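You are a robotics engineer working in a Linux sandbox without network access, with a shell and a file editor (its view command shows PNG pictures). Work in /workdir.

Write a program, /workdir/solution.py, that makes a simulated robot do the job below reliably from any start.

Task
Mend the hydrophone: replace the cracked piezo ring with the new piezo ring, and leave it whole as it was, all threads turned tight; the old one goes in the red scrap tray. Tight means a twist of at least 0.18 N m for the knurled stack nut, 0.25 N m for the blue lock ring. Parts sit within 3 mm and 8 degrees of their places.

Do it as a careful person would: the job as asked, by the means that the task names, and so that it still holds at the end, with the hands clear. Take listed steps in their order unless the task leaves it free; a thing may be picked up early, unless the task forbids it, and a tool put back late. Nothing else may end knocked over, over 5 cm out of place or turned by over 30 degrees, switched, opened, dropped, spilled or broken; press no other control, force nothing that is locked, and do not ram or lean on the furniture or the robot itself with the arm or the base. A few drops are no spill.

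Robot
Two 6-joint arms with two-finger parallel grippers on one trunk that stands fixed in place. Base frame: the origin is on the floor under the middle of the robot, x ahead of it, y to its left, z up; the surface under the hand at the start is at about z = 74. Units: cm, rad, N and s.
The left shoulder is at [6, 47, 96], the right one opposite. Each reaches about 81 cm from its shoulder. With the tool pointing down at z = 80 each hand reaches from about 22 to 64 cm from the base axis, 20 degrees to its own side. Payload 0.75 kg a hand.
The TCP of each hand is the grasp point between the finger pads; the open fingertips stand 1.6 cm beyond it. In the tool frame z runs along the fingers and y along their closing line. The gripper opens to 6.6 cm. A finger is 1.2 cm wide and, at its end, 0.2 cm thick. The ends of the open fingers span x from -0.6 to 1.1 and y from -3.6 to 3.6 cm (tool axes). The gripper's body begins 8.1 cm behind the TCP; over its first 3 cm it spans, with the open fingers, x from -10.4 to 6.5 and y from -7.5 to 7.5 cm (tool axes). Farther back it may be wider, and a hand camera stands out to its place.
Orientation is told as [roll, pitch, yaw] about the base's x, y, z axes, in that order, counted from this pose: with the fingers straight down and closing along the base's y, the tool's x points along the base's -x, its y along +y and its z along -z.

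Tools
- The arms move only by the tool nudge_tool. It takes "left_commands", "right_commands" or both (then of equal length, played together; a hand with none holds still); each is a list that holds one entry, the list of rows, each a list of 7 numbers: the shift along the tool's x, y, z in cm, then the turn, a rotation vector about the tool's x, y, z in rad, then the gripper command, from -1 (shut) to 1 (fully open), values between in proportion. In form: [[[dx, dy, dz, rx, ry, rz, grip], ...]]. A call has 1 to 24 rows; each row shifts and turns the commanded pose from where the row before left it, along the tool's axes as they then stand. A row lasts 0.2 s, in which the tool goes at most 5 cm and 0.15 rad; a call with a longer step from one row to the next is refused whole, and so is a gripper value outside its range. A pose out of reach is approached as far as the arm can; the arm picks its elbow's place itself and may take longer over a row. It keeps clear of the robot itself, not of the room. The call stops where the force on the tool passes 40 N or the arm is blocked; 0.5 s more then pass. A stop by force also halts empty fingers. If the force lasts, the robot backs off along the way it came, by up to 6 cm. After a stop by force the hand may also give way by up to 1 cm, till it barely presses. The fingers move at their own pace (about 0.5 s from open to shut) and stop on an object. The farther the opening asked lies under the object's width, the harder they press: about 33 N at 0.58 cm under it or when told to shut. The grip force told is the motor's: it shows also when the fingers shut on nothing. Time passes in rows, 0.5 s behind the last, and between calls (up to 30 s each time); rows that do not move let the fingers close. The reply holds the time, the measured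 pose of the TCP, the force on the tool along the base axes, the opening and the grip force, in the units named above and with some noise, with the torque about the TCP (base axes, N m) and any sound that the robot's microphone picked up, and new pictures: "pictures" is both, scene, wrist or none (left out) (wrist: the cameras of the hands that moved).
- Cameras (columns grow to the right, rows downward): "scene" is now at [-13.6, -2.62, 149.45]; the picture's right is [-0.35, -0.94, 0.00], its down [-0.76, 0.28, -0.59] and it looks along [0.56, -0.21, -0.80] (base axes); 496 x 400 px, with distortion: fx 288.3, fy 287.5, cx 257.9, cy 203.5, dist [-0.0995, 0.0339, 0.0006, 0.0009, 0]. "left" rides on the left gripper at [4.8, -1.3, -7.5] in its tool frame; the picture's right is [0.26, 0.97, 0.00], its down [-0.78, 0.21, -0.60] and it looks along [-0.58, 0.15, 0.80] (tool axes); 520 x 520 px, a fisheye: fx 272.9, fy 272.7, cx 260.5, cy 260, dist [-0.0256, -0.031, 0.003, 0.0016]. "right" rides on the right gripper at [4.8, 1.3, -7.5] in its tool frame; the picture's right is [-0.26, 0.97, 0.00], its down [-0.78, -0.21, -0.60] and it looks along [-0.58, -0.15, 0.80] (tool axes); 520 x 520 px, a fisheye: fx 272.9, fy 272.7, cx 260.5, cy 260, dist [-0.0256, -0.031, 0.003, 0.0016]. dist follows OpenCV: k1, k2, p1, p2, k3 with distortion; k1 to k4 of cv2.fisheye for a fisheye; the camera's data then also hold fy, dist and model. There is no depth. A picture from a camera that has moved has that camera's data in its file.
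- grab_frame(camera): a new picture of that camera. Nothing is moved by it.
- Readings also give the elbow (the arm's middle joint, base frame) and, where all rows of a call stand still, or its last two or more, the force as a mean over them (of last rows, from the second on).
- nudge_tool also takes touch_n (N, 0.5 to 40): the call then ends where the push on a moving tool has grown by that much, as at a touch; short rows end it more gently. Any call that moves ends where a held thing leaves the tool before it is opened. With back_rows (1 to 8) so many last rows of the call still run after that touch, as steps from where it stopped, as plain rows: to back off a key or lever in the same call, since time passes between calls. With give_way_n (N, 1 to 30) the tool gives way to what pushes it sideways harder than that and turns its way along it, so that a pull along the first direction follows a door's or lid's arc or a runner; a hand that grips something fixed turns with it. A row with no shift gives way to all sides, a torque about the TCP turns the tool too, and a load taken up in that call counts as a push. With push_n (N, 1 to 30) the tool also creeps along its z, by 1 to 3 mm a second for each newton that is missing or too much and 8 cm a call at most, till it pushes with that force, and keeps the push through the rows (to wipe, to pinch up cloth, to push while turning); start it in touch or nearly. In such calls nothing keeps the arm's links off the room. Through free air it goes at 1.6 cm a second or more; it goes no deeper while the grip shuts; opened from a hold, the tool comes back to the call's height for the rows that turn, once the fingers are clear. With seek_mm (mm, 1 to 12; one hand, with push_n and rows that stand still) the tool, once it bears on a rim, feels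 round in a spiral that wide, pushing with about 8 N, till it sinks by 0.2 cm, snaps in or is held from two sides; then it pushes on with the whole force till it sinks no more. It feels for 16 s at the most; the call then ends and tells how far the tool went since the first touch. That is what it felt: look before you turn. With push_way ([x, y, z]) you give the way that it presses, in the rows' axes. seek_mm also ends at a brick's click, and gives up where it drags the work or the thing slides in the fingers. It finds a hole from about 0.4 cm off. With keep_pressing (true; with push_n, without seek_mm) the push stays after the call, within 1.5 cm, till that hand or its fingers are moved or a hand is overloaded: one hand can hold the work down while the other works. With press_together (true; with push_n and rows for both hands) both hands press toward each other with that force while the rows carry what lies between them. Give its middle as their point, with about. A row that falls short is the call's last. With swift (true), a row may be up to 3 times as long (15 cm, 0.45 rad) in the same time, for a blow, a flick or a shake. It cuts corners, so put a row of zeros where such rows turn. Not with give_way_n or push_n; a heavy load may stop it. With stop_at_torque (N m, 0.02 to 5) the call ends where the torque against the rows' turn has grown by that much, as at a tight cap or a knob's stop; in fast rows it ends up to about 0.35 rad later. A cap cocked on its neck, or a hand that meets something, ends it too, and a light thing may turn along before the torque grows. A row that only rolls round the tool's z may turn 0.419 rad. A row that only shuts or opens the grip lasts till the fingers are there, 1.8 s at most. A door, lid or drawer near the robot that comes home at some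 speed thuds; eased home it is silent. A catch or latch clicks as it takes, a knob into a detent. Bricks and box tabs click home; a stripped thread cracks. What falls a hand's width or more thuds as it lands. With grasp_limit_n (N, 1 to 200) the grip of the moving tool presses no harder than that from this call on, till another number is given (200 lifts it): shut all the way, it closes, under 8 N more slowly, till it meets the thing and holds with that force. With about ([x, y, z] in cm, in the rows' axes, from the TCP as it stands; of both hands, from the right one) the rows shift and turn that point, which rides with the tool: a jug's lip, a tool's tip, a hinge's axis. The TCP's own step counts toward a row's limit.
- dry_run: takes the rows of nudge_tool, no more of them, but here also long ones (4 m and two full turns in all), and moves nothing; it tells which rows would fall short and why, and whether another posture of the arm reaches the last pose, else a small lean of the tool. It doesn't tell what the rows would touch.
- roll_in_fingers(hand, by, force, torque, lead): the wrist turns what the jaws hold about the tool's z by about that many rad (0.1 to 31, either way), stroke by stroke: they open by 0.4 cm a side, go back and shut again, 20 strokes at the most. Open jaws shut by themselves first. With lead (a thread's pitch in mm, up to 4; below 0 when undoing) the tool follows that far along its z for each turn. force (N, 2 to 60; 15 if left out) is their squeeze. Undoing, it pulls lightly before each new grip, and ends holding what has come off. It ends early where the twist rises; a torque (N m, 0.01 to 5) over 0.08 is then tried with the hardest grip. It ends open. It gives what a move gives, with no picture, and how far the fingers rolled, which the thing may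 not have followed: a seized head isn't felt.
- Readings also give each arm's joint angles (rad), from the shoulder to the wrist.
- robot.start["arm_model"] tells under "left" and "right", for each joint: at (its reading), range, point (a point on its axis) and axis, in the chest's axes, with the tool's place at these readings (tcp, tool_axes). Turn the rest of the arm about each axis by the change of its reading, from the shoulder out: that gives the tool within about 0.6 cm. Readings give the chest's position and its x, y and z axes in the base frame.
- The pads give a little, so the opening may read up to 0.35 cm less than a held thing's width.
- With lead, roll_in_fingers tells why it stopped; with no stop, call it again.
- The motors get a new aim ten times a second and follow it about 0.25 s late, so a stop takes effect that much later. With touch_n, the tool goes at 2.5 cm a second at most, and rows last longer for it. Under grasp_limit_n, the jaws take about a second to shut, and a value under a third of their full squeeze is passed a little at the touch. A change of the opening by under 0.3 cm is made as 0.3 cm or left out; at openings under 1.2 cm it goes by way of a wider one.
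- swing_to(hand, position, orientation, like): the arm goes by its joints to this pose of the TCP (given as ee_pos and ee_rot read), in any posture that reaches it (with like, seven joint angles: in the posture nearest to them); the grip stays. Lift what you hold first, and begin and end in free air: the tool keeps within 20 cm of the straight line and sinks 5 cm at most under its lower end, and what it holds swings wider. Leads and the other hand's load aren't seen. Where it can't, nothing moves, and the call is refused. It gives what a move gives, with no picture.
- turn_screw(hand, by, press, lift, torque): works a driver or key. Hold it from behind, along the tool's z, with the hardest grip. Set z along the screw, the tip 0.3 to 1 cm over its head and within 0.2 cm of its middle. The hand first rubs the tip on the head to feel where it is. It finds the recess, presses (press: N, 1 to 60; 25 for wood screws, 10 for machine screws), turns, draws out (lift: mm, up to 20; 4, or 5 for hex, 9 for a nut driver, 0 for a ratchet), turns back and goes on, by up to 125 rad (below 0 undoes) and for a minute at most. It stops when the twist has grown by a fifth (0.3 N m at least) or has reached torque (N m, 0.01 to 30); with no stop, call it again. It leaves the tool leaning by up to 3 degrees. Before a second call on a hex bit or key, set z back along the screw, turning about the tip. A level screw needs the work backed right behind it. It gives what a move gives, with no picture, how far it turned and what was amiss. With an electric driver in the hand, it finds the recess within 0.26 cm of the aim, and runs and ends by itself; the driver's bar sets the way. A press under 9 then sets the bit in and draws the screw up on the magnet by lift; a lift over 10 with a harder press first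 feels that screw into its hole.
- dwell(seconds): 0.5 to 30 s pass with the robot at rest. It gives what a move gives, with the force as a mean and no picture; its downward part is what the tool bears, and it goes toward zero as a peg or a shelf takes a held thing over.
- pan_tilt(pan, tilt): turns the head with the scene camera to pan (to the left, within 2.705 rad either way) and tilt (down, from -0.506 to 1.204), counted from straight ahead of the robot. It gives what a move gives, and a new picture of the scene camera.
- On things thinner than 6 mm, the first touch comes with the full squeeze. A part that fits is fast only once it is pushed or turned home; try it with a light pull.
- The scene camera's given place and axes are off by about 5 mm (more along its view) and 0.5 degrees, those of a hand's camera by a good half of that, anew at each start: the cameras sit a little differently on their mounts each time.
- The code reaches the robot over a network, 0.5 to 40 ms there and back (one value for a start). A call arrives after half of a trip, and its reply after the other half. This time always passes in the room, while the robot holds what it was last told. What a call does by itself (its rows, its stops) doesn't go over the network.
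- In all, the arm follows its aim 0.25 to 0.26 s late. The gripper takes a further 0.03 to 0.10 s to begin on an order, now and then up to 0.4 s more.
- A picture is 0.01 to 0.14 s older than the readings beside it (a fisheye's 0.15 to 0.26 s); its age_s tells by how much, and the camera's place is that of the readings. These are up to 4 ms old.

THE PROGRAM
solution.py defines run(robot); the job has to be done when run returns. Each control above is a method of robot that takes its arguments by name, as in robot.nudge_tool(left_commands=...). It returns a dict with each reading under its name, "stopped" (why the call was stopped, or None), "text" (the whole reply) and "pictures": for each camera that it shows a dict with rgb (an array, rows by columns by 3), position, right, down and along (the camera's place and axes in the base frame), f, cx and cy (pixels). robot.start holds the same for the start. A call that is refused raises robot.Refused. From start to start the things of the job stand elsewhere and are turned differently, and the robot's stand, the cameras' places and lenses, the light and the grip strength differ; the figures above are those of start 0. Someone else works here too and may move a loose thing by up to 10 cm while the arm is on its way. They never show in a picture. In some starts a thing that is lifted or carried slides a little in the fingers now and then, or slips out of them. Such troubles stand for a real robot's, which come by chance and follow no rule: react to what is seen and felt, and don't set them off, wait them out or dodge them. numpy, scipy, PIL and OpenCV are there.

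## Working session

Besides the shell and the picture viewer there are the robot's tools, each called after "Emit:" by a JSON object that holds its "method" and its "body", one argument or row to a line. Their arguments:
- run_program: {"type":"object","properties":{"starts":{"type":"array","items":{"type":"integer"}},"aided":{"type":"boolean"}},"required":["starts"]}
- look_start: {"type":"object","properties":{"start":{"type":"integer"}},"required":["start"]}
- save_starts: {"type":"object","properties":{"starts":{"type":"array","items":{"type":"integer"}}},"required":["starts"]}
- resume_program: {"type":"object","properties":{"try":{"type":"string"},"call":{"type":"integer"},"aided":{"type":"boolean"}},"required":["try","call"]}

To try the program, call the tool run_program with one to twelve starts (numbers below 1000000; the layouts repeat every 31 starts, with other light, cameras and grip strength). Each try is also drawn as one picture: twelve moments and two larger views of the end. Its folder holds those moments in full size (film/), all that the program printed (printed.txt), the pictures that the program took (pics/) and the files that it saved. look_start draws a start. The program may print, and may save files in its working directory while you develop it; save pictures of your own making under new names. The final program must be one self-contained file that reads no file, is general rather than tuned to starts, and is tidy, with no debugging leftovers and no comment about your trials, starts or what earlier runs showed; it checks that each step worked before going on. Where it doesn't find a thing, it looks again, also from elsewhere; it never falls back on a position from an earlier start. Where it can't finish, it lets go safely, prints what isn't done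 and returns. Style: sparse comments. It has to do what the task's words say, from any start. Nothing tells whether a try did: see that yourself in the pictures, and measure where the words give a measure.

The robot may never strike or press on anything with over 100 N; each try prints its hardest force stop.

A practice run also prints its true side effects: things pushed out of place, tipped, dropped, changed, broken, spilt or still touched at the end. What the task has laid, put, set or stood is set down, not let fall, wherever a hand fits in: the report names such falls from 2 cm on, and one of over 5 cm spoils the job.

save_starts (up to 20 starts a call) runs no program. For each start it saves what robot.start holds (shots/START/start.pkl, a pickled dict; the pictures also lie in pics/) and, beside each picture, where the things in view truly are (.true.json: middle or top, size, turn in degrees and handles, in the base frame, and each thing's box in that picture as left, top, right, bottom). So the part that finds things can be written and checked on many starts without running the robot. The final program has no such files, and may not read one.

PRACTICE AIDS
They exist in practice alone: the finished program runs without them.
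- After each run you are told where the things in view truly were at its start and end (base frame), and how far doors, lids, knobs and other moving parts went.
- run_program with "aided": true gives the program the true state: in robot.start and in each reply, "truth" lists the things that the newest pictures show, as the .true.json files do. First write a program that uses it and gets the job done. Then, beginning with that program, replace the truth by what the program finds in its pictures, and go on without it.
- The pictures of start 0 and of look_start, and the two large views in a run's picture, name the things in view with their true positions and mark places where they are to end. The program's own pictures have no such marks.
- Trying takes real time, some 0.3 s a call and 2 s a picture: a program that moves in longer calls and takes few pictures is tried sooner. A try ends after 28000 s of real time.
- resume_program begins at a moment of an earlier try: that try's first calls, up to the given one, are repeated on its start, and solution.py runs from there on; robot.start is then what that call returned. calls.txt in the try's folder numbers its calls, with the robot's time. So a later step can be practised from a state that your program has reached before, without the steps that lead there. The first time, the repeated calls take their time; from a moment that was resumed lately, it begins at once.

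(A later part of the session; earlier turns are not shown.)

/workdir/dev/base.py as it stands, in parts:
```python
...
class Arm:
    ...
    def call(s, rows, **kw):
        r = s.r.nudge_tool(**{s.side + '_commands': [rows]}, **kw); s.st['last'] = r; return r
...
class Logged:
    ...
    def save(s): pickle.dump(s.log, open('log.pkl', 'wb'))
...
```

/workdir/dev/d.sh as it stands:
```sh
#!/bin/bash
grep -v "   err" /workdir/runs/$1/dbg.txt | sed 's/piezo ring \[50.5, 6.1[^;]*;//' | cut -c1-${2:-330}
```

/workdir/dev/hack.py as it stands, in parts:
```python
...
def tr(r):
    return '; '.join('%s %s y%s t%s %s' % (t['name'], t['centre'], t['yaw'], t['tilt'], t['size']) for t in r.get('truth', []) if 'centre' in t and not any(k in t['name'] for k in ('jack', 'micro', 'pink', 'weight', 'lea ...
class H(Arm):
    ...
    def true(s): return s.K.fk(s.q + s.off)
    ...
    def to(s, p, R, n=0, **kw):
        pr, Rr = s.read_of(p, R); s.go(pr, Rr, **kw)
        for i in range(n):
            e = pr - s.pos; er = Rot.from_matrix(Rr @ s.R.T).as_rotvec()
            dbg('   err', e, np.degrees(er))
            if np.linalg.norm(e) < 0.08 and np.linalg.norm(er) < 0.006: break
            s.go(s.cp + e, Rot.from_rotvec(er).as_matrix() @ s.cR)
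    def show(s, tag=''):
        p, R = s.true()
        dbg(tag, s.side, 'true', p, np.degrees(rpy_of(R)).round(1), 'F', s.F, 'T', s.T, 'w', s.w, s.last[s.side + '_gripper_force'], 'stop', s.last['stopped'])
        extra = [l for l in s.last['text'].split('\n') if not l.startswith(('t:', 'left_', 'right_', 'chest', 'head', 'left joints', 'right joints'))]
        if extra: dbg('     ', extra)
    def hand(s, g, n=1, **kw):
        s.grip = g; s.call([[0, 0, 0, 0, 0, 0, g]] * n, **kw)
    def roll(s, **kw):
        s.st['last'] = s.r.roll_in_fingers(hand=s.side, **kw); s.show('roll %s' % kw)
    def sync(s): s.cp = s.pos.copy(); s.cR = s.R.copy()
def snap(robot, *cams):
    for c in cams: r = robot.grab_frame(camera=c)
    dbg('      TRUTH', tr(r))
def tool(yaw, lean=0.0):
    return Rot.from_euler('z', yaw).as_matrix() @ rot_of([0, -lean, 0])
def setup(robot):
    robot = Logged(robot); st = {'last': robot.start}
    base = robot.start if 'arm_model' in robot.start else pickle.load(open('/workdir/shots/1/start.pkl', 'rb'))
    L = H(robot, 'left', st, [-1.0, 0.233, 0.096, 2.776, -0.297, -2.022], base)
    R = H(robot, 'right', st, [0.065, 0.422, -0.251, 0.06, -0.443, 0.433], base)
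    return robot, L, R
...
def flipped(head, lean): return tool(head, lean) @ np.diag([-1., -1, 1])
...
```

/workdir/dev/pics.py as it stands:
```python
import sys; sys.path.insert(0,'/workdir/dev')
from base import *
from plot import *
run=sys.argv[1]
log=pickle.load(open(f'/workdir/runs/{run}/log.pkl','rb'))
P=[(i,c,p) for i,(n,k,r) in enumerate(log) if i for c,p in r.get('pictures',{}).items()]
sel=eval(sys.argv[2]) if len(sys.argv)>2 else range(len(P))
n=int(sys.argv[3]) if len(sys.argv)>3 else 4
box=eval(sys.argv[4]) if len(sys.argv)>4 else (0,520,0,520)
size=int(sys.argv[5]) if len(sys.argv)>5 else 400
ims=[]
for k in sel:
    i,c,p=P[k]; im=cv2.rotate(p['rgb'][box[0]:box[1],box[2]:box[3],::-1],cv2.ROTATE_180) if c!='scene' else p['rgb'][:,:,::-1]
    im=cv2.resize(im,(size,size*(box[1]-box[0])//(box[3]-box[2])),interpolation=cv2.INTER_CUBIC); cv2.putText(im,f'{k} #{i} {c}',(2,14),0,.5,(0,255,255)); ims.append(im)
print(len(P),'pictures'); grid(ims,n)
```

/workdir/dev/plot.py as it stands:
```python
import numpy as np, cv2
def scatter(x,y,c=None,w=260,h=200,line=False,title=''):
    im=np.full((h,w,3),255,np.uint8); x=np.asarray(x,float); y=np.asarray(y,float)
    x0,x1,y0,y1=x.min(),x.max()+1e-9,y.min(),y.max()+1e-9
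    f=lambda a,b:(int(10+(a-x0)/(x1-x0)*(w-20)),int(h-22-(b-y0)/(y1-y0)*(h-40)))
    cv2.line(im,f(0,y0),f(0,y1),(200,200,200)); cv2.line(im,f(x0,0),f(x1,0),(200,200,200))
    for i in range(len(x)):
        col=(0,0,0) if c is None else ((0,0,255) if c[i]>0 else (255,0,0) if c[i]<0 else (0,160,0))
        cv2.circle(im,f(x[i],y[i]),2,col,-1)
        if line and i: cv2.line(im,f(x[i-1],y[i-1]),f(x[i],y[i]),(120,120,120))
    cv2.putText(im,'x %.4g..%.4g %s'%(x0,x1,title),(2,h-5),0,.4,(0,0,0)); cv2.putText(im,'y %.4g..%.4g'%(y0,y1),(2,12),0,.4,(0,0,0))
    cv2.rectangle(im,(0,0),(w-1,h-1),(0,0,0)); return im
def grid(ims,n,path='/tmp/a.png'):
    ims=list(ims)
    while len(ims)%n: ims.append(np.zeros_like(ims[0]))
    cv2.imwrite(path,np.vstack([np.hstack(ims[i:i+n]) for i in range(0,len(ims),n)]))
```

View /tmp/a.png

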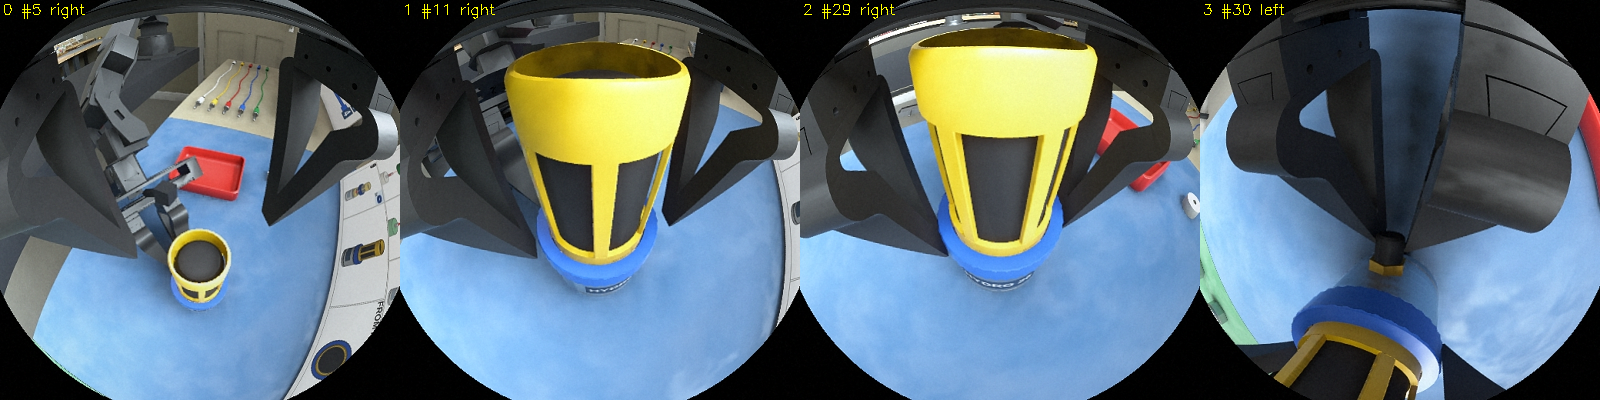

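```bash
cd /workdir; cat dev/e4.py; dev/d.sh 008_start1 170 | head -40
```

```text
def run(robot):
    robot, L, R = setup(robot)
    try:
        R.hand(-1, grasp_limit_n=200); R.show('closed')
        R.call([[0,0,0,0,0,0,-1]] * 5, push_n=25); R.show('push')
        for i in range(5):
            R.call([[0,0,0,0,0,-0.05,-1]] * 6, push_n=25); R.show('turn'); snap(robot, 'right')
        R.hand(1, 3); R.show()
    finally:
        robot.save()
 left true [24.101 20.099 97.46 ] [ -0.2 -53.3 -50.9] F [ 0.9 -3.3  0.9] T [0.05 0.04 0.09] w 6.6 0.1 stop None
 right true [36.019  0.157 92.136] [-0.2 -0.  38.6] F [ -7.2 -10.8  -2.5] T [-0.07 -0.01 -0.08] w 6.6 0.1 stop None
      TRUTH hydrophone body [45.4, -7.0, 79.5] y-87.0 t0 [5.2, 6.7, 11.0];  yellow guard cage [44.7, -7.0, 82.7] y-87.0 t0 [4.8, 4.8, 7.8]; black hydrophone cap [44.7, -7
 right true [35.938  0.05  91.597] [  0.3   0.3 128.8] F [ 4.3 10.   1.5] T [-0.09  0.   -0.13] w 6.6 0.0 stop None
      TRUTH hydrophone body [45.4, -7.0, 79.5] y-87.0 t0 [5.2, 6.7, 11.0];  yellow guard cage [44.7, -7.0, 82.7] y-87.0 t0 [4.8, 4.8, 7.8]; black hydrophone cap [44.7, -7
 right true [35.999 -0.019 91.867] [   0.5   -0.5 -127.9] F [-2.2 -2.  -0.2] T [ 0.04  0.04 -0.09] w 6.6 0.1 stop None
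      ['right hand out of reach, approached as far as the arm can: row 1 (row 1: joint 6 at its end (1 is at the shoulder); short by 0.1 cm and 0.122 rad)']
      TRUTH hydrophone body [45.4, -7.0, 79.5] y-87.0 t0 [5.2, 6.7, 11.0];  yellow guard cage [44.7, -7.0, 82.7] y-87.0 t0 [4.8, 4.8, 7.8]; black hydrophone cap [44.7, -7
      TRUTH hydrophone body [45.4, -7.0, 79.5] y-87.0 t0 [5.2, 6.7, 11.0];  yellow guard cage [44.7, -7.0, 82.7] y-87.0 t0 [4.8, 4.8, 7.8]; black hydrophone cap [44.7, -7
```

```bash
cd /workdir; cat dev/e3.py;  dev/d.sh 007_start1 170 | head -40; tail -3 runs/014_start1/calls.txt
```

```text
def run(robot):
    robot, L, R = setup(robot)
    try:
        L.to([33, 14, 95], tool(-0.95, 0.5)); L.to([33.5, 12, 83], tool(-0.95, 0.75)); L.show()
        R.to(HX + 92 * Z, tool(0.8), n=4); R.show(); snap(robot, 'left', 'right')
        R.to(HX + 87 * Z, tool(0.8), n=4); R.show(); snap(robot, 'right')
        R.to(HX + 82.5 * Z, tool(0.8), n=4, step=1); R.show(); snap(robot, 'right')
        R.to(HX + 79.2 * Z, tool(0.8), n=3, step=0.5); R.show(); snap(robot, 'left', 'right')
        R.hand(-1, grasp_limit_n=15); R.show('closed'); snap(robot, 'left', 'right')
        R.roll(by=-1.5, lead=-1.5, force=25); snap(robot, 'left', 'right')
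    finally:
        robot.save()
closed right true [44.759 -6.927 78.97 ] [-0.  -0.  45.8] F [7.  6.8 0.1] T [-0.15  0.11  0.07] w 5.58 31.0 stop None
push right true [44.851 -6.832 78.913] [-0.  -0.6 45.8] F [-6.  -7.1 24.4] T [-0.67  1.04  0.13] w 5.58 31.2 stop None
turn right true [44.611 -6.27  78.918] [ 0.1 -1.3 62.6] F [-7.7 -5.8 24.2] T [-1.21  0.7  -0.31] w 5.58 31.6 stop None
      TRUTH hydrophone body [45.2, -6.1, 79.5] y-69.0 t1 [5.2, 6.7, 11.0];  yellow guard cage [44.5, -6.3, 82.7] y-69.0 t1 [4.8, 4.8, 7.8]; black hydrophone cap [44.5, -6
turn right true [44.205 -5.662 78.923] [-0.3 -1.7 80. ] F [-4.9 -1.1 28.8] T [-1.3   1.06 -0.37] w 5.58 32.0 stop None
      TRUTH hydrophone body [44.7, -5.3, 79.5] y-52.0 t1 [5.2, 6.7, 11.0];  yellow guard cage [44.1, -5.8, 82.7] y-52.0 t1 [4.8, 4.8, 7.8]; black hydrophone cap [44.1, -5
turn right true [43.884 -5.234 78.927] [-0.8 -1.9 97.5] F [-13.9  -7.4  25.1] T [-0.83  0.66 -0.35] w 5.58 32.1 stop None
      TRUTH hydrophone body [44.2, -4.7, 79.5] y-35.0 t1 [5.2, 6.7, 11.0];  yellow guard cage [43.7, -5.4, 82.7] y-35.0 t1 [4.8, 4.8, 7.8]; black hydrophone cap [43.7, -5
turn right true [43.54  -4.774 79.043] [ -1.6  -1.9 115. ] F [-8.2 -0.4 25. ] T [-0.86  1.03 -0.42] w 5.58 31.4 stop None
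      TRUTH hydrophone body [43.6, -4.2, 79.6] y-17.0 t2 [5.2, 6.7, 11.0];  yellow guard cage [43.3, -5.0, 82.8] y-17.0 t2 [4.8, 4.8, 7.8]; black hydrophone cap [43.3, -5
turn right true [43.204 -4.444 78.99 ] [ -2.1  -1.5 132.6] F [-11.7  -2.7  25.8] T [-0.69  0.75 -0.35] w 5.58 31.2 stop None
      TRUTH hydrophone body [43.1, -3.8, 79.6] y1.0 t2 [5.2, 6.7, 11.0];  yellow guard cage [43.0, -4.6, 82.8] y1.0 t2 [4.8, 4.8, 7.8]; black hydrophone cap [43.0, -4.6, 
 right true [43.084 -4.271 79.022] [ -2.2  -1.8 133. ] F [ 0.3  2.6 -0.8] T [ 0.   -0.06 -0.05] w 6.58 0.1 stop None
      ["right hand out of reach, approached as far as the arm can: row 1 (row 1: the arm can't take that pose from this posture; short by 0.0 cm and 0.052 rad)"]
70 73.5 s nudge_tool
71 73.5 s grab_frame
72 73.5 s grab_frame
```

```bash
cd /workdir; cat > dev/e11.py <<'E'
def run(robot):
    robot, L, R = setup(robot)
    try:
        st = L.st; st['last'] = robot.dwell(seconds=0.5); L.sync(); R.sync(); L.grip = -1.0; R.grip = -1
        L.hand(0.0); Rh = flipped(HEAD, np.radians(44)); p = L.true()[0]
        L.to(p - 3 * Rh[:, 2], Rh); L.to(p - 3 * Rh[:, 2] - 12 * HD + 8 * Z, Rh); L.show()
        R.hand(1); C = R.true()[0]; R.to(C, tool(np.radians(40)), n=1); R.show()
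        for i in range(6):
            R.roll(by=-4.0, lead=-1.5, force=15); snap(robot, 'right')
            if R.w < 5.7: break
    finally:
        robot.save()
E
cat dev/base.py dev/hack.py dev/e11.py > solution.py
sed -i "s/    return '; '.join('%s %s y%s t%s %s' % (t\['name'\], t\['centre'\], t\['yaw'\], t\['tilt'\], t\['size'\])/    return '; '.join('%s %s y%s t%s' % (t['name'].split()[-1] if 'piezo' not in t['name'] else t['name'], t['centre'], t['yaw'], t['tilt'])/" dev/hack.py; grep -n "join" dev/hack.py; cat dev/base.py dev/hack.py dev/e11.py > solution.py
```

```text
4:    return '; '.join('%s %s y%s t%s' % (t['name'].split()[-1] if 'piezo' not in t['name'] else t['name'], t['centre'], t['yaw'], t['tilt']) for t in r.get('truth', []) if 'centre' in t and not any(k in t['name'] for k in ('jack', 'micro', 'pink', 'weight', 'leaflet', 'tray')))
9:    def q(s): return np.array(s.last[s.side + '_joint angles'])[s.K.idx]
22:        extra = [l for l in s.last['text'].split('\n') if not l.startswith(('t:', 'left_', 'right_', 'chest', 'head', 'left joints', 'right joints'))]
```

Emit:
{"method": "resume_program", "body": {
  "try": "014_start1",
  "call": 70,
  "aided": true
}}

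```text
start 1: the program ran to its end; ended at 202 s after 11 calls; force stops 0; side effects: hy lock is still touched; hy guard is still touched; picture: runs/015_start1/film.png
truly, at the start (base frame, cm): hydrophone body middle [45.4, -7.0, 79.5], turned -87.0 degrees; piezo ring middle [50.5, 6.1, 74.7], turned 87.0 degrees; yellow guard cage middle [44.7, -7.0, 82.7], turned -87.0 degrees; black hydrophone cap middle [44.7, -7.0, 82.3], turned -87.0 degrees; blue lock ring middle [44.7, -7.0, 78.9], turned -87.0 degrees; red scrap tray top [39.5, 2.8, 74.4], turned -177.0 degrees; red scrap tray middle [39.5, 2.8, 75.2], turned -177.0 degrees; yellow jack plug middle [33.1, 26.9, 74.7], turned 177.0 degrees; red jack plug middle [36.8, 26.9, 74.7], turned 177.0 degrees; white jack plug middle [29.4, 26.9, 74.7], turned 177.0 degrees; blue jack plug middle [40.5, 26.9, 74.7], turned 177.0 degrees; green jack plug middle [44.2, 26.9, 74.7], turned 177.0 degrees; microphone foot middle [38.1, -42.9, 76.4], turned -105.0 degrees; microphone foot middle [31.1, -42.9, 76.4], turned -80.0 degrees; microphone foot middle [45.1, -42.9, 76.4], turned -65.0 degrees; hydrophone leaflet middle [71.8, -10.1, 87.3], turned -97.0 degrees
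truly, at the end (base frame, cm): hydrophone body middle [44.0, -15.0, 79.5], turned 80.0 degrees; piezo ring middle [50.5, 6.1, 74.7], turned 87.0 degrees; yellow guard cage middle [44.8, -15.2, 82.7], turned 86.0 degrees; black hydrophone cap middle [44.7, -15.1, 82.3], turned 80.0 degrees; blue lock ring middle [44.7, -15.1, 79.0], turned -69.0 degrees; red scrap tray top [39.5, 2.8, 74.4], turned -177.0 degrees; red scrap tray middle [39.5, 2.8, 75.2], turned -177.0 degrees; hydrophone leaflet middle [71.8, -10.1, 87.3], turned -97.0 degrees; microphone foot middle [45.1, -42.9, 76.4], turned -65.0 degrees; microphone foot middle [38.1, -42.9, 76.4], turned -105.0 degrees; microphone foot middle [31.1, -42.9, 76.4], turned -80.0 degrees; white jack plug middle [29.4, 26.9, 74.7], turned 177.0 degrees; pink piezo washer middle [45.1, -51.1, 74.4], turned -90.0 degrees; pink piezo washer middle [38.1, -51.1, 74.4], turned -90.0 degrees; green jack plug middle [44.2, 26.9, 74.7], turned 177.0 degrees; pink piezo washer middle [31.1, -51.1, 74.4], turned -90.0 degrees
```

```bash
cd /workdir; dev/d.sh 015_start1 330
```

```text
 left true [28.346 -5.423 85.31 ] [ -0.2  44.6 148. ] F [ 1.3 -8.5 -3.8] T [ 0.07 -0.01  0.02] w 3.3 0.1 stop None
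 right true [ 44.311 -15.396  79.24 ] [-0.1  0.7 39.7] F [-2.  -2.5  0.5] T [-0.06  0.08  0.05] w 6.6 0.1 stop None
roll {'by': -4.0, 'lead': -1.5, 'force': 15} right true [ 45.207 -14.845  79.06 ] [   0.9   -0.8 -145.2] F [-0.2 -1.2 -0.8] T [-0.04 -0.07  0.  ] w 6.6 0.1 stop None
      ['fingers rolled: -3.456', 'strokes: 5']
      TRUTH body [44.1, -15.1, 79.5] y80.0 t0;  cage [44.8, -15.2, 82.7] y85.0 t1; cap [44.8, -15.2, 82.3] y80.0 t0; ring [44.8, -15.2, 79.0] y-69.0 t0
roll {'by': -4.0, 'lead': -1.5, 'force': 15} right true [ 45.455 -14.527  79.081] [   3.    -1.1 -143.4] F [-2.3 -2.2  2.6] T [ 0.31  0.07 -0.15] w 5.47 13.0 stop the arm has no room for the strokes
      ['fingers rolled: -0.052', 'strokes: 3', 'stopped: the arm has no room for the strokes']
      TRUTH body [44.0, -15.0, 79.5] y80.0 t0;  cage [44.8, -15.2, 82.7] y86.0 t0; cap [44.7, -15.1, 82.3] y80.0 t0; ring [44.7, -15.1, 79.0] y-69.0 t0
```

```bash
cd /workdir; cat runs/015_start1/calls.txt | tail -12; cat > dev/e12.py <<'E'
def spin(a, ang, lead=0.0, **kw):
    n = int(np.ceil(abs(ang) / 0.4)); d = ang / n
    a.call([[0, 0, lead * d / (2 * np.pi), 0, 0, d, a.grip]] * n, **kw)
    a.cp = a.cp + a.cR[:, 2] * lead * ang / (2 * np.pi); a.cR = a.cR @ Rot.from_euler('z', ang).as_matrix()
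def run(robot):
    robot, L, R = setup(robot)
    try:
        st = L.st; st['last'] = robot.dwell(seconds=0.5); L.sync(); R.sync(); L.grip = 0; R.grip = 1
        C = np.array([44.2, -15.1, 79.5])
        R.to(C, tool(np.radians(40)), n=1); R.show()
        spin(R, 1.5); R.to(C, tool(np.radians(40) - 1.5), n=1); R.show()
        for i in range(6):
            R.hand(-1, grasp_limit_n=15); R.show('shut')
            spin(R, -3.0); R.show('spun'); snap(robot, 'right')
            R.hand(1); spin(R, 3.0); R.show('back')
    finally:
        robot.save()
E
cat dev/base.py dev/hack.py dev/e12.py > solution.py
```

```text
70 73.5 s nudge_tool
71 74.5 s dwell
72 75.4 s nudge_tool
73 76.3 s nudge_tool
74 78.0 s nudge_tool
75 79.1 s nudge_tool
76 83.0 s nudge_tool
77 83.7 s nudge_tool
78 151.0 s roll_in_fingers
79 151.1 s grab_frame
80 202.5 s roll_in_fingers
81 202.5 s grab_frame
```

Emit:
{"method": "resume_program", "body": {
  "try": "015_start1",
  "call": 77,
  "aided": true
}}

```text
start 1: the program ran to its end; ended at 130 s after 36 calls; force stops 0; side effects: none; picture: runs/016_start1/film.png
truly, at the start (base frame, cm): hydrophone body middle [45.4, -7.0, 79.5], turned -87.0 degrees; piezo ring middle [50.5, 6.1, 74.7], turned 87.0 degrees; yellow guard cage middle [44.7, -7.0, 82.7], turned -87.0 degrees; black hydrophone cap middle [44.7, -7.0, 82.3], turned -87.0 degrees; blue lock ring middle [44.7, -7.0, 78.9], turned -87.0 degrees; red scrap tray top [39.5, 2.8, 74.4], turned -177.0 degrees; red scrap tray middle [39.5, 2.8, 75.2], turned -177.0 degrees; yellow jack plug middle [33.1, 26.9, 74.7], turned 177.0 degrees; red jack plug middle [36.8, 26.9, 74.7], turned 177.0 degrees; white jack plug middle [29.4, 26.9, 74.7], turned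 177.0 degrees; blue jack plug middle [40.5, 26.9, 74.7], turned 177.0 degrees; green jack plug middle [44.2, 26.9, 74.7], turned 177.0 degrees; microphone foot middle [38.1, -42.9, 76.4], turned -105.0 degrees; microphone foot middle [31.1, -42.9, 76.4], turned -80.0 degrees; microphone foot middle [45.1, -42.9, 76.4], turned -65.0 degrees; hydrophone leaflet middle [71.8, -10.1, 87.3], turned -97.0 degrees
truly, at the end (base frame, cm): hydrophone body middle [43.7, -15.0, 79.5], turned 71.0 degrees; piezo ring middle [50.5, 6.1, 74.7], turned 87.0 degrees; yellow guard cage middle [44.4, -15.2, 82.7], turned 72.0 degrees; black hydrophone cap middle [44.4, -15.2, 82.3], turned 71.0 degrees; blue lock ring middle [44.4, -15.2, 79.5], turned 44.0 degrees; red scrap tray middle [39.5, 2.8, 75.2], turned -177.0 degrees; hydrophone leaflet middle [71.8, -10.1, 87.3], turned -97.0 degrees; microphone foot middle [45.1, -42.9, 76.4], turned -65.0 degrees; microphone foot middle [38.1, -42.9, 76.4], turned -105.0 degrees; microphone foot middle [31.1, -42.9, 76.4], turned -80.0 degrees; white jack plug middle [29.4, 26.9, 74.7], turned 177.0 degrees; pink piezo washer middle [45.1, -51.1, 74.4], turned -90.0 degrees; pink piezo washer middle [38.1, -51.1, 74.4], turned -90.0 degrees; pink piezo washer middle [31.1, -51.1, 74.4], turned -90.0 degrees; green jack plug middle [44.2, 26.9, 74.7], turned 177.0 degrees; purple weight middle [45.1, -59.3, 74.5], turned -90.0 degrees
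```

```bash
cd /workdir; dev/d.sh 016_start1 230; python3 dev/pics.py 016_start1 "range(6)" 6 "(0,520,0,520)" 300
```

```text
 right true [ 44.313 -15.131  79.29 ] [ 0.2  0.3 39.6] F [ 5.2  3.3 -2. ] T [-0.1   0.02 -0.07] w 6.6 0.1 stop None
 right true [ 44.248 -15.05   79.239] [ -0.2  -0.1 -45.9] F [ 4.8  1.8 -1.9] T [0.05 0.08 0.01] w 6.6 0.1 stop None
shut right true [ 44.261 -15.04   79.289] [ -0.2  -0.1 -45.9] F [ 0.9  0.6 -0.7] T [ 0.19 -0.17 -0.04] w 5.55 13.4 stop None
spun right true [ 44.268 -15.123  79.389] [  0.2   0.3 124.9] F [ 2.1  1.1 -0.3] T [ 0.08 -0.04 -0.12] w 5.55 12.8 stop None
      TRUTH body [43.5, -15.0, 79.5] y68.0 t1;  cage [44.2, -15.3, 82.7] y68.0 t1; cap [44.2, -15.3, 82.3] y68.0 t1; ring [44.2, -15.3, 79.0] y-92.0 t1
back right true [ 44.289 -15.083  79.389] [ -0.2  -0.2 -45.3] F [ 4.   2.9 -2. ] T [-0.09  0.03  0.08] w 6.6 0.0 stop None
shut right true [ 44.246 -15.074  79.488] [ -0.2  -0.1 -46. ] F [ 3.7  3.3 -0.6] T [-0.27  0.22 -0.03] w 5.62 12.4 stop None
spun right true [ 44.443 -15.281  79.489] [  0.1   0.4 125. ] F [ 2.2  0.1 -0.3] T [-0.06 -0.1  -0.09] w 5.62 12.8 stop None
      TRUTH body [43.6, -15.0, 79.5] y71.0 t0;  cage [44.3, -15.3, 82.7] y71.0 t0; cap [44.3, -15.3, 82.3] y71.0 t0; ring [44.3, -15.3, 79.1] y79.0 t0
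back right true [ 44.45  -15.164  79.488] [  0.1  -0.1 -45.8] F [ 3.   2.2 -1.2] T [-0.02  0.    0.08] w 6.6 0.0 stop None
shut right true [ 44.445 -15.168  79.588] [  0.1  -0.1 -46.2] F [1.9 0.4 0.9] T [0.02 0.09 0.03] w 5.55 12.9 stop None
spun right true [ 44.424 -15.034  79.64 ] [ -0.2   0.  124.7] F [3.4 1.6 0.3] T [ 0.03  0.   -0.11] w 5.55 12.9 stop None
      TRUTH body [43.6, -15.0, 79.5] y71.0 t0;  cage [44.3, -15.2, 82.7] y71.0 t0; cap [44.3, -15.2, 82.3] y71.0 t0; ring [44.3, -15.2, 79.2] y-110.0 t0
back right true [ 44.447 -15.014  79.588] [  0.4  -0.1 -45.9] F [ 5.2  4.1 -1.7] T [0.   0.09 0.06] w 6.6 0.0 stop None
shut right true [ 44.414 -15.042  79.638] [  0.2  -0.1 -46.1] F [2.8 3.4 1.4] T [-0.07  0.17 -0.01] w 5.6 12.4 stop None
spun right true [ 44.448 -15.147  79.638] [ -0.2   0.3 125. ] F [3.4 3.8 1.7] T [-0.03  0.04 -0.09] w 5.6 12.6 stop None
      TRUTH body [43.7, -15.0, 79.5] y71.0 t0;  cage [44.4, -15.2, 82.7] y71.0 t0; cap [44.4, -15.2, 82.3] y71.0 t0; ring [44.4, -15.2, 79.3] y62.0 t0
back right true [ 44.397 -15.078  79.612] [  0.2  -0.2 -45.7] F [ 3.2  2.6 -1.1] T [-0.06  0.02  0.06] w 6.6 0.1 stop None
shut right true [ 44.412 -15.044  79.712] [  0.3  -0.1 -46. ] F [ 2.6  2.4 -0.7] T [0.  0.1 0. ] w 5.6 16.6 stop None
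spun right true [ 44.515 -15.177  79.738] [ -0.3   0.2 124.8] F [2.3 1.4 0.8] T [-0.06  0.05 -0.1 ] w 5.58 15.9 stop None
      TRUTH body [43.6, -15.0, 79.5] y71.0 t0;  cage [44.4, -15.2, 82.7] y71.0 t0; cap [44.3, -15.2, 82.3] y71.0 t0; ring [44.3, -15.2, 79.4] y-127.0 t0
back right true [ 44.544 -15.086  79.738] [  0.5  -0.2 -45.9] F [2.9 1.6 0.1] T [0.02 0.07 0.02] w 6.58 0.1 stop None
shut right true [ 44.472 -15.061  79.738] [  0.4  -0.3 -46.1] F [3.2 1.9 1. ] T [-0.02  0.16  0.01] w 5.55 12.8 stop None
spun right true [ 44.421 -15.014  79.838] [ -0.4  -0.  124.8] F [-3.  -2.6  1. ] T [ 0.15 -0.01 -0.15] w 5.55 12.4 stop None
      TRUTH body [43.7, -15.0, 79.5] y71.0 t0;  cage [44.4, -15.2, 82.7] y72.0 t0; cap [44.4, -15.2, 82.3] y71.0 t0; ring [44.4, -15.2, 79.5] y44.0 t0
back right true [ 44.424 -15.056  79.76 ] [  0.4  -0.2 -45.6] F [ 0.8 -0.1 -0.3] T [ 0.   -0.03  0.07] w 6.6 0.0 stop None
6 pictures
```

```bash
cd /workdir; tail -2 runs/016_start1/calls.txt; python3 - <<'E'
s=open('dev/e12.py').read()
open('dev/hack.py','a').write(s[:s.index('def run')])
E
cat > dev/e13.py <<'E'
def run(robot):
    robot, L, R = setup(robot)
    try:
        st = L.st; st['last'] = robot.dwell(seconds=0.5); L.sync(); R.sync(); L.grip = 0; R.grip = 1
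        for i in range(3):
            R.hand(-1, grasp_limit_n=15); R.show('shut')
            spin(R, -3.0); R.show('spun'); snap(robot, 'right')
            R.hand(1); spin(R, 3.0); R.show('back')
        R.hand(-1); spin(R, -1.5); p, Rt = R.true()
        for dz in (0.5, 1, 1.5, 2.5):
            R.to(p + dz * Z, Rt, step=0.3); R.show('lift'); snap(robot, 'right')
    finally:
        robot.save()
E
cat dev/base.py dev/hack.py dev/e13.py > solution.py
```

```text
112 127.5 s nudge_tool
113 129.6 s nudge_tool
```

Emit:
{"method": "resume_program", "body": {
  "try": "016_start1",
  "call": 113,
  "aided": true
}}

```text
start 1: the program ran to its end; ended at 157 s after 26 calls; force stops 0; side effects: hy lock is still touched; picture: runs/017_start1/film.png
truly, at the start (base frame, cm): hydrophone body middle [45.4, -7.0, 79.5], turned -87.0 degrees; piezo ring middle [50.5, 6.1, 74.7], turned 87.0 degrees; yellow guard cage middle [44.7, -7.0, 82.7], turned -87.0 degrees; black hydrophone cap middle [44.7, -7.0, 82.3], turned -87.0 degrees; blue lock ring middle [44.7, -7.0, 78.9], turned -87.0 degrees; red scrap tray top [39.5, 2.8, 74.4], turned -177.0 degrees; red scrap tray middle [39.5, 2.8, 75.2], turned -177.0 degrees; yellow jack plug middle [33.1, 26.9, 74.7], turned 177.0 degrees; red jack plug middle [36.8, 26.9, 74.7], turned 177.0 degrees; white jack plug middle [29.4, 26.9, 74.7], turned 177.0 degrees; blue jack plug middle [40.5, 26.9, 74.7], turned 177.0 degrees; green jack plug middle [44.2, 26.9, 74.7], turned 177.0 degrees; microphone foot middle [38.1, -42.9, 76.4], turned -105.0 degrees; microphone foot middle [31.1, -42.9, 76.4], turned -80.0 degrees; microphone foot middle [45.1, -42.9, 76.4], turned -65.0 degrees;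 hydrophone leaflet middle [71.8, -10.1, 87.3], turned -97.0 degrees
truly, at the end (base frame, cm): hydrophone body middle [43.5, -15.1, 79.5], turned 71.0 degrees; piezo ring middle [50.5, 6.1, 74.7], turned 87.0 degrees; yellow guard cage middle [44.1, -15.4, 82.9], turned 71.0 degrees; black hydrophone cap middle [44.2, -15.3, 82.3], turned 71.0 degrees; blue lock ring middle [44.0, -15.5, 81.1], turned -77.0 degrees; red scrap tray top [39.5, 2.8, 74.4], turned -177.0 degrees; red scrap tray middle [39.5, 2.8, 75.2], turned -177.0 degrees; hydrophone leaflet middle [71.8, -10.1, 87.3], turned -97.0 degrees; microphone foot middle [45.1, -42.9, 76.4], turned -65.0 degrees; microphone foot middle [38.1, -42.9, 76.4], turned -105.0 degrees; microphone foot middle [31.1, -42.9, 76.4], turned -80.0 degrees; white jack plug middle [29.4, 26.9, 74.7], turned 177.0 degrees; pink piezo washer middle [45.1, -51.1, 74.4], turned -90.0 degrees; pink piezo washer middle [38.1, -51.1, 74.4], turned -90.0 degrees; pink piezo washer middle [31.1, -51.1, 74.4], turned -90.0 degrees; green jack plug middle [44.2, 26.9, 74.7], turned 177.0 degrees
```

```bash
cd /workdir; dev/d.sh 017_start1 230; python3 dev/pics.py 017_start1 "[0,2,4,6]" 4 "(0,520,0,520)" 400
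```

```text
shut right true [ 44.385 -15.088  79.709] [  0.4  -0.2 -46. ] F [2.9 1.2 0.4] T [-0.06  0.12  0.02] w 5.62 12.7 stop None
spun right true [ 44.434 -15.069  79.76 ] [ -0.4   0.1 125.1] F [1.  0.2 0.4] T [-0.04  0.05 -0.12] w 5.62 12.5 stop None
      TRUTH body [43.6, -15.0, 79.5] y72.0 t0;  cage [44.3, -15.2, 82.7] y72.0 t0; cap [44.3, -15.2, 82.3] y72.0 t0; ring [44.3, -15.2, 79.5] y-145.0 t1
back right true [ 44.363 -15.107  79.76 ] [  0.2  -0.2 -45.5] F [ 0.1  0.6 -1.6] T [-0.01 -0.01  0.08] w 6.6 0.0 stop None
shut right true [ 44.363 -15.107  79.76 ] [  0.2  -0.2 -46.3] F [ 1.4 -1.2  0.3] T [0.   0.07 0.03] w 5.55 12.7 stop None
spun right true [ 44.437 -15.022  79.86 ] [ -0.5   0.  124.7] F [1.3 2.2 1.4] T [-0.03  0.13 -0.1 ] w 5.55 12.8 stop None
      TRUTH body [43.6, -15.0, 79.5] y72.0 t0;  cage [44.3, -15.2, 82.7] y72.0 t0; cap [44.3, -15.2, 82.3] y72.0 t0; ring [44.3, -15.2, 79.5] y26.0 t0
back right true [ 44.364 -15.106  79.808] [  0.3  -0.2 -45.5] F [-1.1 -1.5 -0.6] T [ 0.04 -0.04  0.08] w 6.6 0.1 stop None
shut right true [ 44.384 -15.067  79.808] [  0.4  -0.1 -46.2] F [-1.7 -3.  -0.1] T [ 0.01 -0.09  0.04] w 5.58 12.6 stop None
spun right true [ 44.396 -15.146  79.808] [ -0.3   0.2 124.9] F [-2.7 -1.2  0.2] T [ 0.06 -0.04 -0.09] w 5.58 13.0 stop None
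      TRUTH body [43.6, -15.0, 79.5] y72.0 t0;  cage [44.3, -15.2, 82.7] y72.0 t0; cap [44.3, -15.2, 82.3] y72.0 t0; ring [44.3, -15.3, 79.5] y-162.0 t1
back right true [ 44.342 -15.124  79.859] [  0.1  -0.2 -45.6] F [-2.  -2.2 -0.1] T [ 0.07 -0.06  0.05] w 6.58 0.0 stop None
lift right true [ 44.31  -15.184  79.911] [-0.2  0.1 39.2] F [ 3.6  2.8 -3.7] T [ 0.09 -0.08  0.07] w 5.62 13.2 stop None
      TRUTH body [43.5, -15.1, 79.5] y71.0 t0;  cage [44.3, -15.3, 82.7] y72.0 t0; cap [44.2, -15.3, 82.3] y71.0 t0; ring [44.2, -15.3, 79.5] y-77.0 t1
lift right true [ 44.148 -15.32   80.062] [-0.2  0.7 39.2] F [ 3.2  1.8 -4.9] T [ 0.03 -0.06  0.09] w 5.62 12.6 stop None
      TRUTH body [43.5, -15.1, 79.5] y71.0 t0;  cage [44.1, -15.4, 82.7] y71.0 t0; cap [44.2, -15.3, 82.3] y71.0 t0; ring [44.1, -15.4, 79.7] y-77.0 t1
lift right true [ 44.076 -15.38   80.438] [-0.2  0.9 39.2] F [ 2.4  1.4 -5.2] T [ 0.08 -0.04  0.06] w 5.62 12.1 stop None
      TRUTH body [43.5, -15.1, 79.5] y71.0 t0;  cage [44.1, -15.4, 82.7] y71.0 t0; cap [44.2, -15.3, 82.3] y71.0 t0; ring [44.0, -15.5, 80.1] y-77.0 t2
lift right true [ 44.068 -15.387  81.439] [-0.2  0.8 39.2] F [ 1.7  1.5 -6.3] T [ 0.05 -0.05  0.05] w 5.6 12.5 stop None
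      TRUTH body [43.5, -15.1, 79.5] y71.0 t0;  cage [44.1, -15.4, 82.9] y71.0 t0; cap [44.2, -15.3, 82.3] y71.0 t0; ring [44.0, -15.5, 81.1] y-77.0 t4
7 pictures
```

View /tmp/a.png

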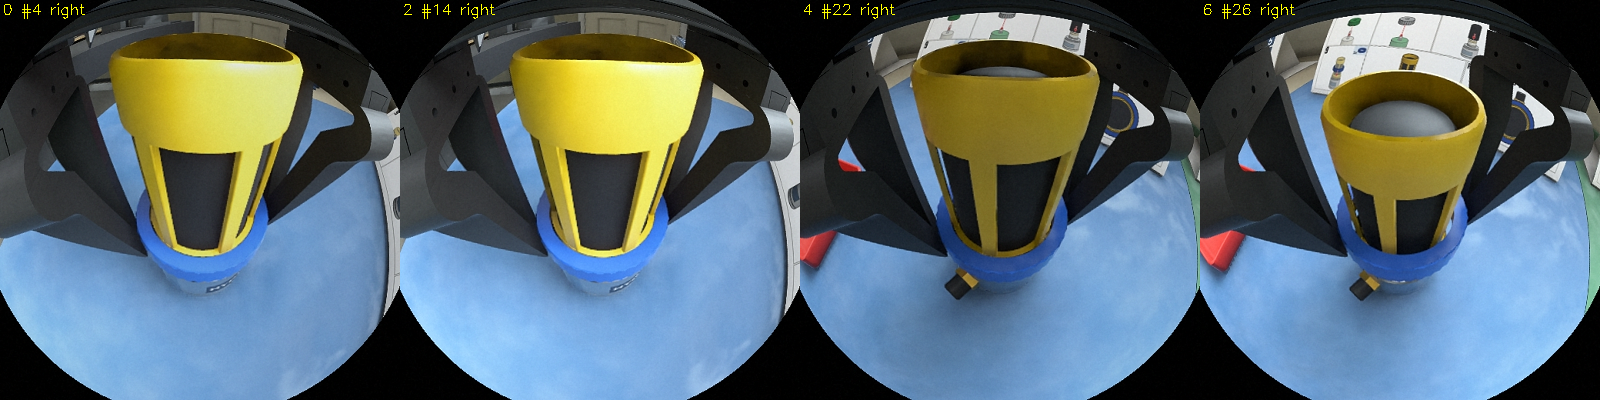

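```bash
cd /workdir; sed -n '114,130p' runs/017_start1/calls.txt | tr '\n' ';'
cat > dev/e14.py <<'E'
def run(robot):
    robot, L, R = setup(robot)
    try:
        st = L.st; st['last'] = robot.dwell(seconds=0.5); L.sync(); R.sync(); L.grip = 0; R.grip = 1
        C = np.array([44.4, -15.1, 0]); T = tool(np.radians(40))
        spin(R, -1.5); R.to(C + 85.8 * Z, T, n=1, step=1); R.show(); R.hand(-1, grasp_limit_n=15); R.show('cage')
        for z in (87, 89, 92, 96):
            R.to(C + z * Z, T, step=0.5); R.show('lift'); snap(robot, 'right')
        P = np.array([44., -28, 0]); R.to(P + 96 * Z, T); R.to(P + 83 * Z, T, n=1); R.to(P + 81.0 * Z, T, step=0.3); R.show('park'); snap(robot, 'right')
        R.hand(1); R.to(P + 90 * Z, T); R.to(C + 90 * Z, T, n=1); snap(robot, 'right')
        R.to(C + 84.5 * Z, T, n=1, step=1); R.hand(-1); R.show('cap')
        for z in (85, 85.5, 86, 87, 90, 94):
            R.to(C + z * Z, T, step=0.3); R.show('lift'); snap(robot, 'right')
    finally:
        robot.save()
E
cat dev/base.py dev/hack.py dev/e14.py > solution.py
```

```text
114 130.6 s dwell;115 131.9 s nudge_tool;116 134.2 s nudge_tool;117 134.2 s grab_frame;118 135.1 s nudge_tool;119 137.2 s nudge_tool;120 138.6 s nudge_tool;121 140.7 s nudge_tool;122 140.7 s grab_frame;123 141.6 s nudge_tool;124 143.7 s nudge_tool;125 145.1 s nudge_tool;126 147.2 s nudge_tool;127 147.2 s grab_frame;128 148.1 s nudge_tool;129 150.2 s nudge_tool;130 151.5 s nudge_tool;
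```

Emit:
{"method": "resume_program", "body": {
  "try": "017_start1",
  "call": 129,
  "aided": true
}}

```text
start 1: the program ran to its end; ended at 188 s after 38 calls; force stops 0; side effects: hy cap is still touched; picture: runs/018_start1/film.png
truly, at the start (base frame, cm): hydrophone body middle [45.4, -7.0, 79.5], turned -87.0 degrees; piezo ring middle [50.5, 6.1, 74.7], turned 87.0 degrees; yellow guard cage middle [44.7, -7.0, 82.7], turned -87.0 degrees; black hydrophone cap middle [44.7, -7.0, 82.3], turned -87.0 degrees; blue lock ring middle [44.7, -7.0, 78.9], turned -87.0 degrees; red scrap tray top [39.5, 2.8, 74.4], turned -177.0 degrees; red scrap tray middle [39.5, 2.8, 75.2], turned -177.0 degrees; yellow jack plug middle [33.1, 26.9, 74.7], turned 177.0 degrees; red jack plug middle [36.8, 26.9, 74.7], turned 177.0 degrees; white jack plug middle [29.4, 26.9, 74.7], turned 177.0 degrees; blue jack plug middle [40.5, 26.9, 74.7], turned 177.0 degrees; green jack plug middle [44.2, 26.9, 74.7], turned 177.0 degrees; microphone foot middle [38.1, -42.9, 76.4], turned -105.0 degrees; microphone foot middle [31.1, -42.9, 76.4], turned -80.0 degrees; microphone foot middle [45.1, -42.9, 76.4], turned -65.0 degrees; hydrophone leaflet middle [71.8, -10.1, 87.3], turned -97.0 degrees
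truly, at the end (base frame, cm): hydrophone body middle [43.1, -15.4, 86.7], turned 71.0 degrees; piezo ring middle [50.5, 6.1, 74.7], turned 87.0 degrees; yellow guard cage middle [44.4, -27.6, 77.9], turned 71.0 degrees; black hydrophone cap middle [43.9, -15.6, 89.5], turned 71.0 degrees; blue lock ring middle [44.4, -27.6, 74.7], turned -161.0 degrees; red scrap tray top [39.5, 2.8, 74.4], turned -177.0 degrees; red scrap tray middle [39.5, 2.8, 75.2], turned -177.0 degrees; hydrophone leaflet middle [71.8, -10.1, 87.3], turned -97.0 degrees; microphone foot middle [45.1, -42.9, 76.4], turned -65.0 degrees; microphone foot middle [38.1, -42.9, 76.4], turned -105.0 degrees; microphone foot middle [31.1, -42.9, 76.4], turned -80.0 degrees; white jack plug middle [29.4, 26.9, 74.7], turned 177.0 degrees; yellow jack plug middle [33.1, 26.9, 74.7], turned 177.0 degrees; green jack plug middle [44.2, 26.9, 74.7], turned 177.0 degrees; pink piezo washer middle [45.1, -51.1, 74.4], turned -90.0 degrees; pink piezo washer middle [38.1, -51.1, 74.4], turned -90.0 degrees
```

```bash
cd /workdir; dev/d.sh 018_start1 330; python3 dev/pics.py 018_start1 "[1,3,4,5,7,9,10,11]" 4 "(0,520,0,520)" 400
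```

```text
 right true [ 44.332 -15.1    85.793] [-0.  -0.1 40.3] F [-0.2  0.2 -3.3] T [ 0.   -0.09 -0.07] w 6.58 0.0 stop None
cage right true [ 44.372 -15.019  86.048] [ 0.1 -0.4 40.5] F [-1.3 -1.7 -0.5] T [ 0.   -0.01 -0.03] w 4.22 13.0 stop None
lift right true [ 44.327 -15.128  86.187] [-0.1  0.1 40.3] F [ 4.6  2.7 -2. ] T [ 0.17 -0.15  0.08] w 4.22 12.8 stop None
      TRUTH body [43.6, -15.0, 79.5] y72.0 t0;  cage [44.2, -15.3, 82.9] y71.0 t0; cap [44.3, -15.3, 82.3] y72.0 t0; ring [44.3, -15.3, 79.5] y-161.0 t1
lift right true [ 44.203 -15.232  87.876] [-0.1  0.5 40.1] F [ 0.6  1.3 -5.1] T [ 0.14 -0.16  0.09] w 4.22 12.9 stop None
      TRUTH body [43.5, -15.1, 79.5] y71.0 t1;  cage [44.1, -15.4, 84.6] y71.0 t1; cap [44.2, -15.3, 82.3] y71.0 t1; ring [44.2, -15.3, 80.8] y-160.0 t1
lift right true [ 44.265 -15.182  90.895] [-0.1  0.4 40. ] F [ 1.3 -0.2 -6. ] T [ 0.15 -0.12  0.05] w 4.22 12.5 stop None
      TRUTH body [43.6, -15.0, 79.5] y71.0 t1;  cage [44.1, -15.4, 87.5] y71.0 t1; cap [44.2, -15.3, 82.3] y71.0 t1; ring [44.2, -15.3, 83.7] y-160.0 t1
lift right true [ 44.241 -15.203  94.804] [-0.1  0.9 40. ] F [-0.2 -0.2 -5. ] T [ 0.01 -0.05  0.05] w 4.22 12.8 stop None
      TRUTH body [43.6, -15.0, 79.5] y71.0 t0;  cage [44.1, -15.4, 91.5] y71.0 t2; cap [44.3, -15.2, 82.3] y71.0 t0; ring [44.2, -15.3, 87.7] y-160.0 t2
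park right true [ 44.328 -27.724  81.558] [-0.1 -1.2 39.9] F [ 1.8 -0.2  1.7] T [-0.08  0.07  0.06] w 4.22 13.1 stop None
      TRUTH body [43.6, -15.0, 79.5] y71.0 t0;  cage [44.3, -27.7, 78.2] y71.0 t4; cap [44.3, -15.2, 82.3] y71.0 t0; ring [44.4, -27.6, 74.7] y-161.0 t0
      TRUTH body [43.6, -15.0, 79.5] y71.0 t0;  cage [44.4, -27.6, 77.9] y71.0 t0; cap [44.3, -15.2, 82.3] y71.0 t0; ring [44.4, -27.6, 74.7] y-161.0 t0
cap right true [ 44.389 -15.182  84.332] [-0.  -0.  39.9] F [-2.7 -2.4  2.2] T [ 0.04 -0.15 -0.05] w 3.58 12.9 stop None
lift right true [ 44.288 -15.265  84.261] [-0.   0.4 40. ] F [ 2.7  2.1 -5.1] T [-0.16  0.14 -0.01] w 3.58 12.9 stop None
      TRUTH body [43.5, -15.1, 79.5] y71.0 t0;  cage [44.4, -27.6, 77.9] y71.0 t0; cap [44.3, -15.3, 82.3] y71.0 t0; ring [44.4, -27.6, 74.7] y-161.0 t0
lift right true [ 44.242 -15.304  84.261] [-0.   0.6 40. ] F [ 1.7  2.  -8.4] T [ 0.1  -0.1   0.03] w 3.58 12.4 stop None
      TRUTH body [43.5, -15.1, 79.5] y71.0 t0;  cage [44.4, -27.6, 77.9] y71.0 t0; cap [44.2, -15.3, 82.3] y71.0 t0; ring [44.4, -27.6, 74.7] y-161.0 t0
lift right true [ 43.965 -15.533  84.268] [-0.   1.7 40. ] F [ -0.3  -0.6 -11.5] T [ 0.07 -0.08 -0.03] w 3.58 12.5 stop None
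      TRUTH body [43.2, -15.4, 79.5] y71.0 t0;  cage [44.4, -27.6, 77.9] y71.0 t0; cap [43.9, -15.6, 82.3] y71.0 t1; ring [44.4, -27.6, 74.7] y-161.0 t0
lift right true [ 43.856 -15.624  84.679] [-0.   2.4 40. ] F [  1.9   0.6 -13.7] T [ 0.06 -0.05  0.04] w 3.58 12.6 stop None
      TRUTH body [43.0, -15.5, 79.8] y71.0 t1;  cage [44.4, -27.6, 77.9] y71.0 t0; cap [43.7, -15.7, 82.7] y71.0 t1; ring [44.4, -27.6, 74.7] y-161.0 t0
lift right true [ 43.848 -15.503  87.449] [-0.   2.5 40.1] F [  1.3   1.5 -12.4] T [ 0.04 -0.07  0.05] w 3.58 12.4 stop None
      TRUTH body [43.0, -15.5, 82.6] y71.0 t2;  cage [44.4, -27.6, 77.9] y71.0 t0; cap [43.8, -15.7, 85.4] y71.0 t2; ring [44.4, -27.6, 74.7] y-161.0 t0
lift right true [ 43.97  -15.402  91.514] [-0.   2.6 40.1] F [  1.3   1.3 -12.5] T [ 0.06 -0.08  0.01] w 3.58 12.8 stop None
      TRUTH body [43.1, -15.4, 86.7] y71.0 t2;  cage [44.4, -27.6, 77.9] y71.0 t0; cap [43.9, -15.6, 89.5] y71.0 t2; ring [44.4, -27.6, 74.7] y-161.0 t0
12 pictures
```

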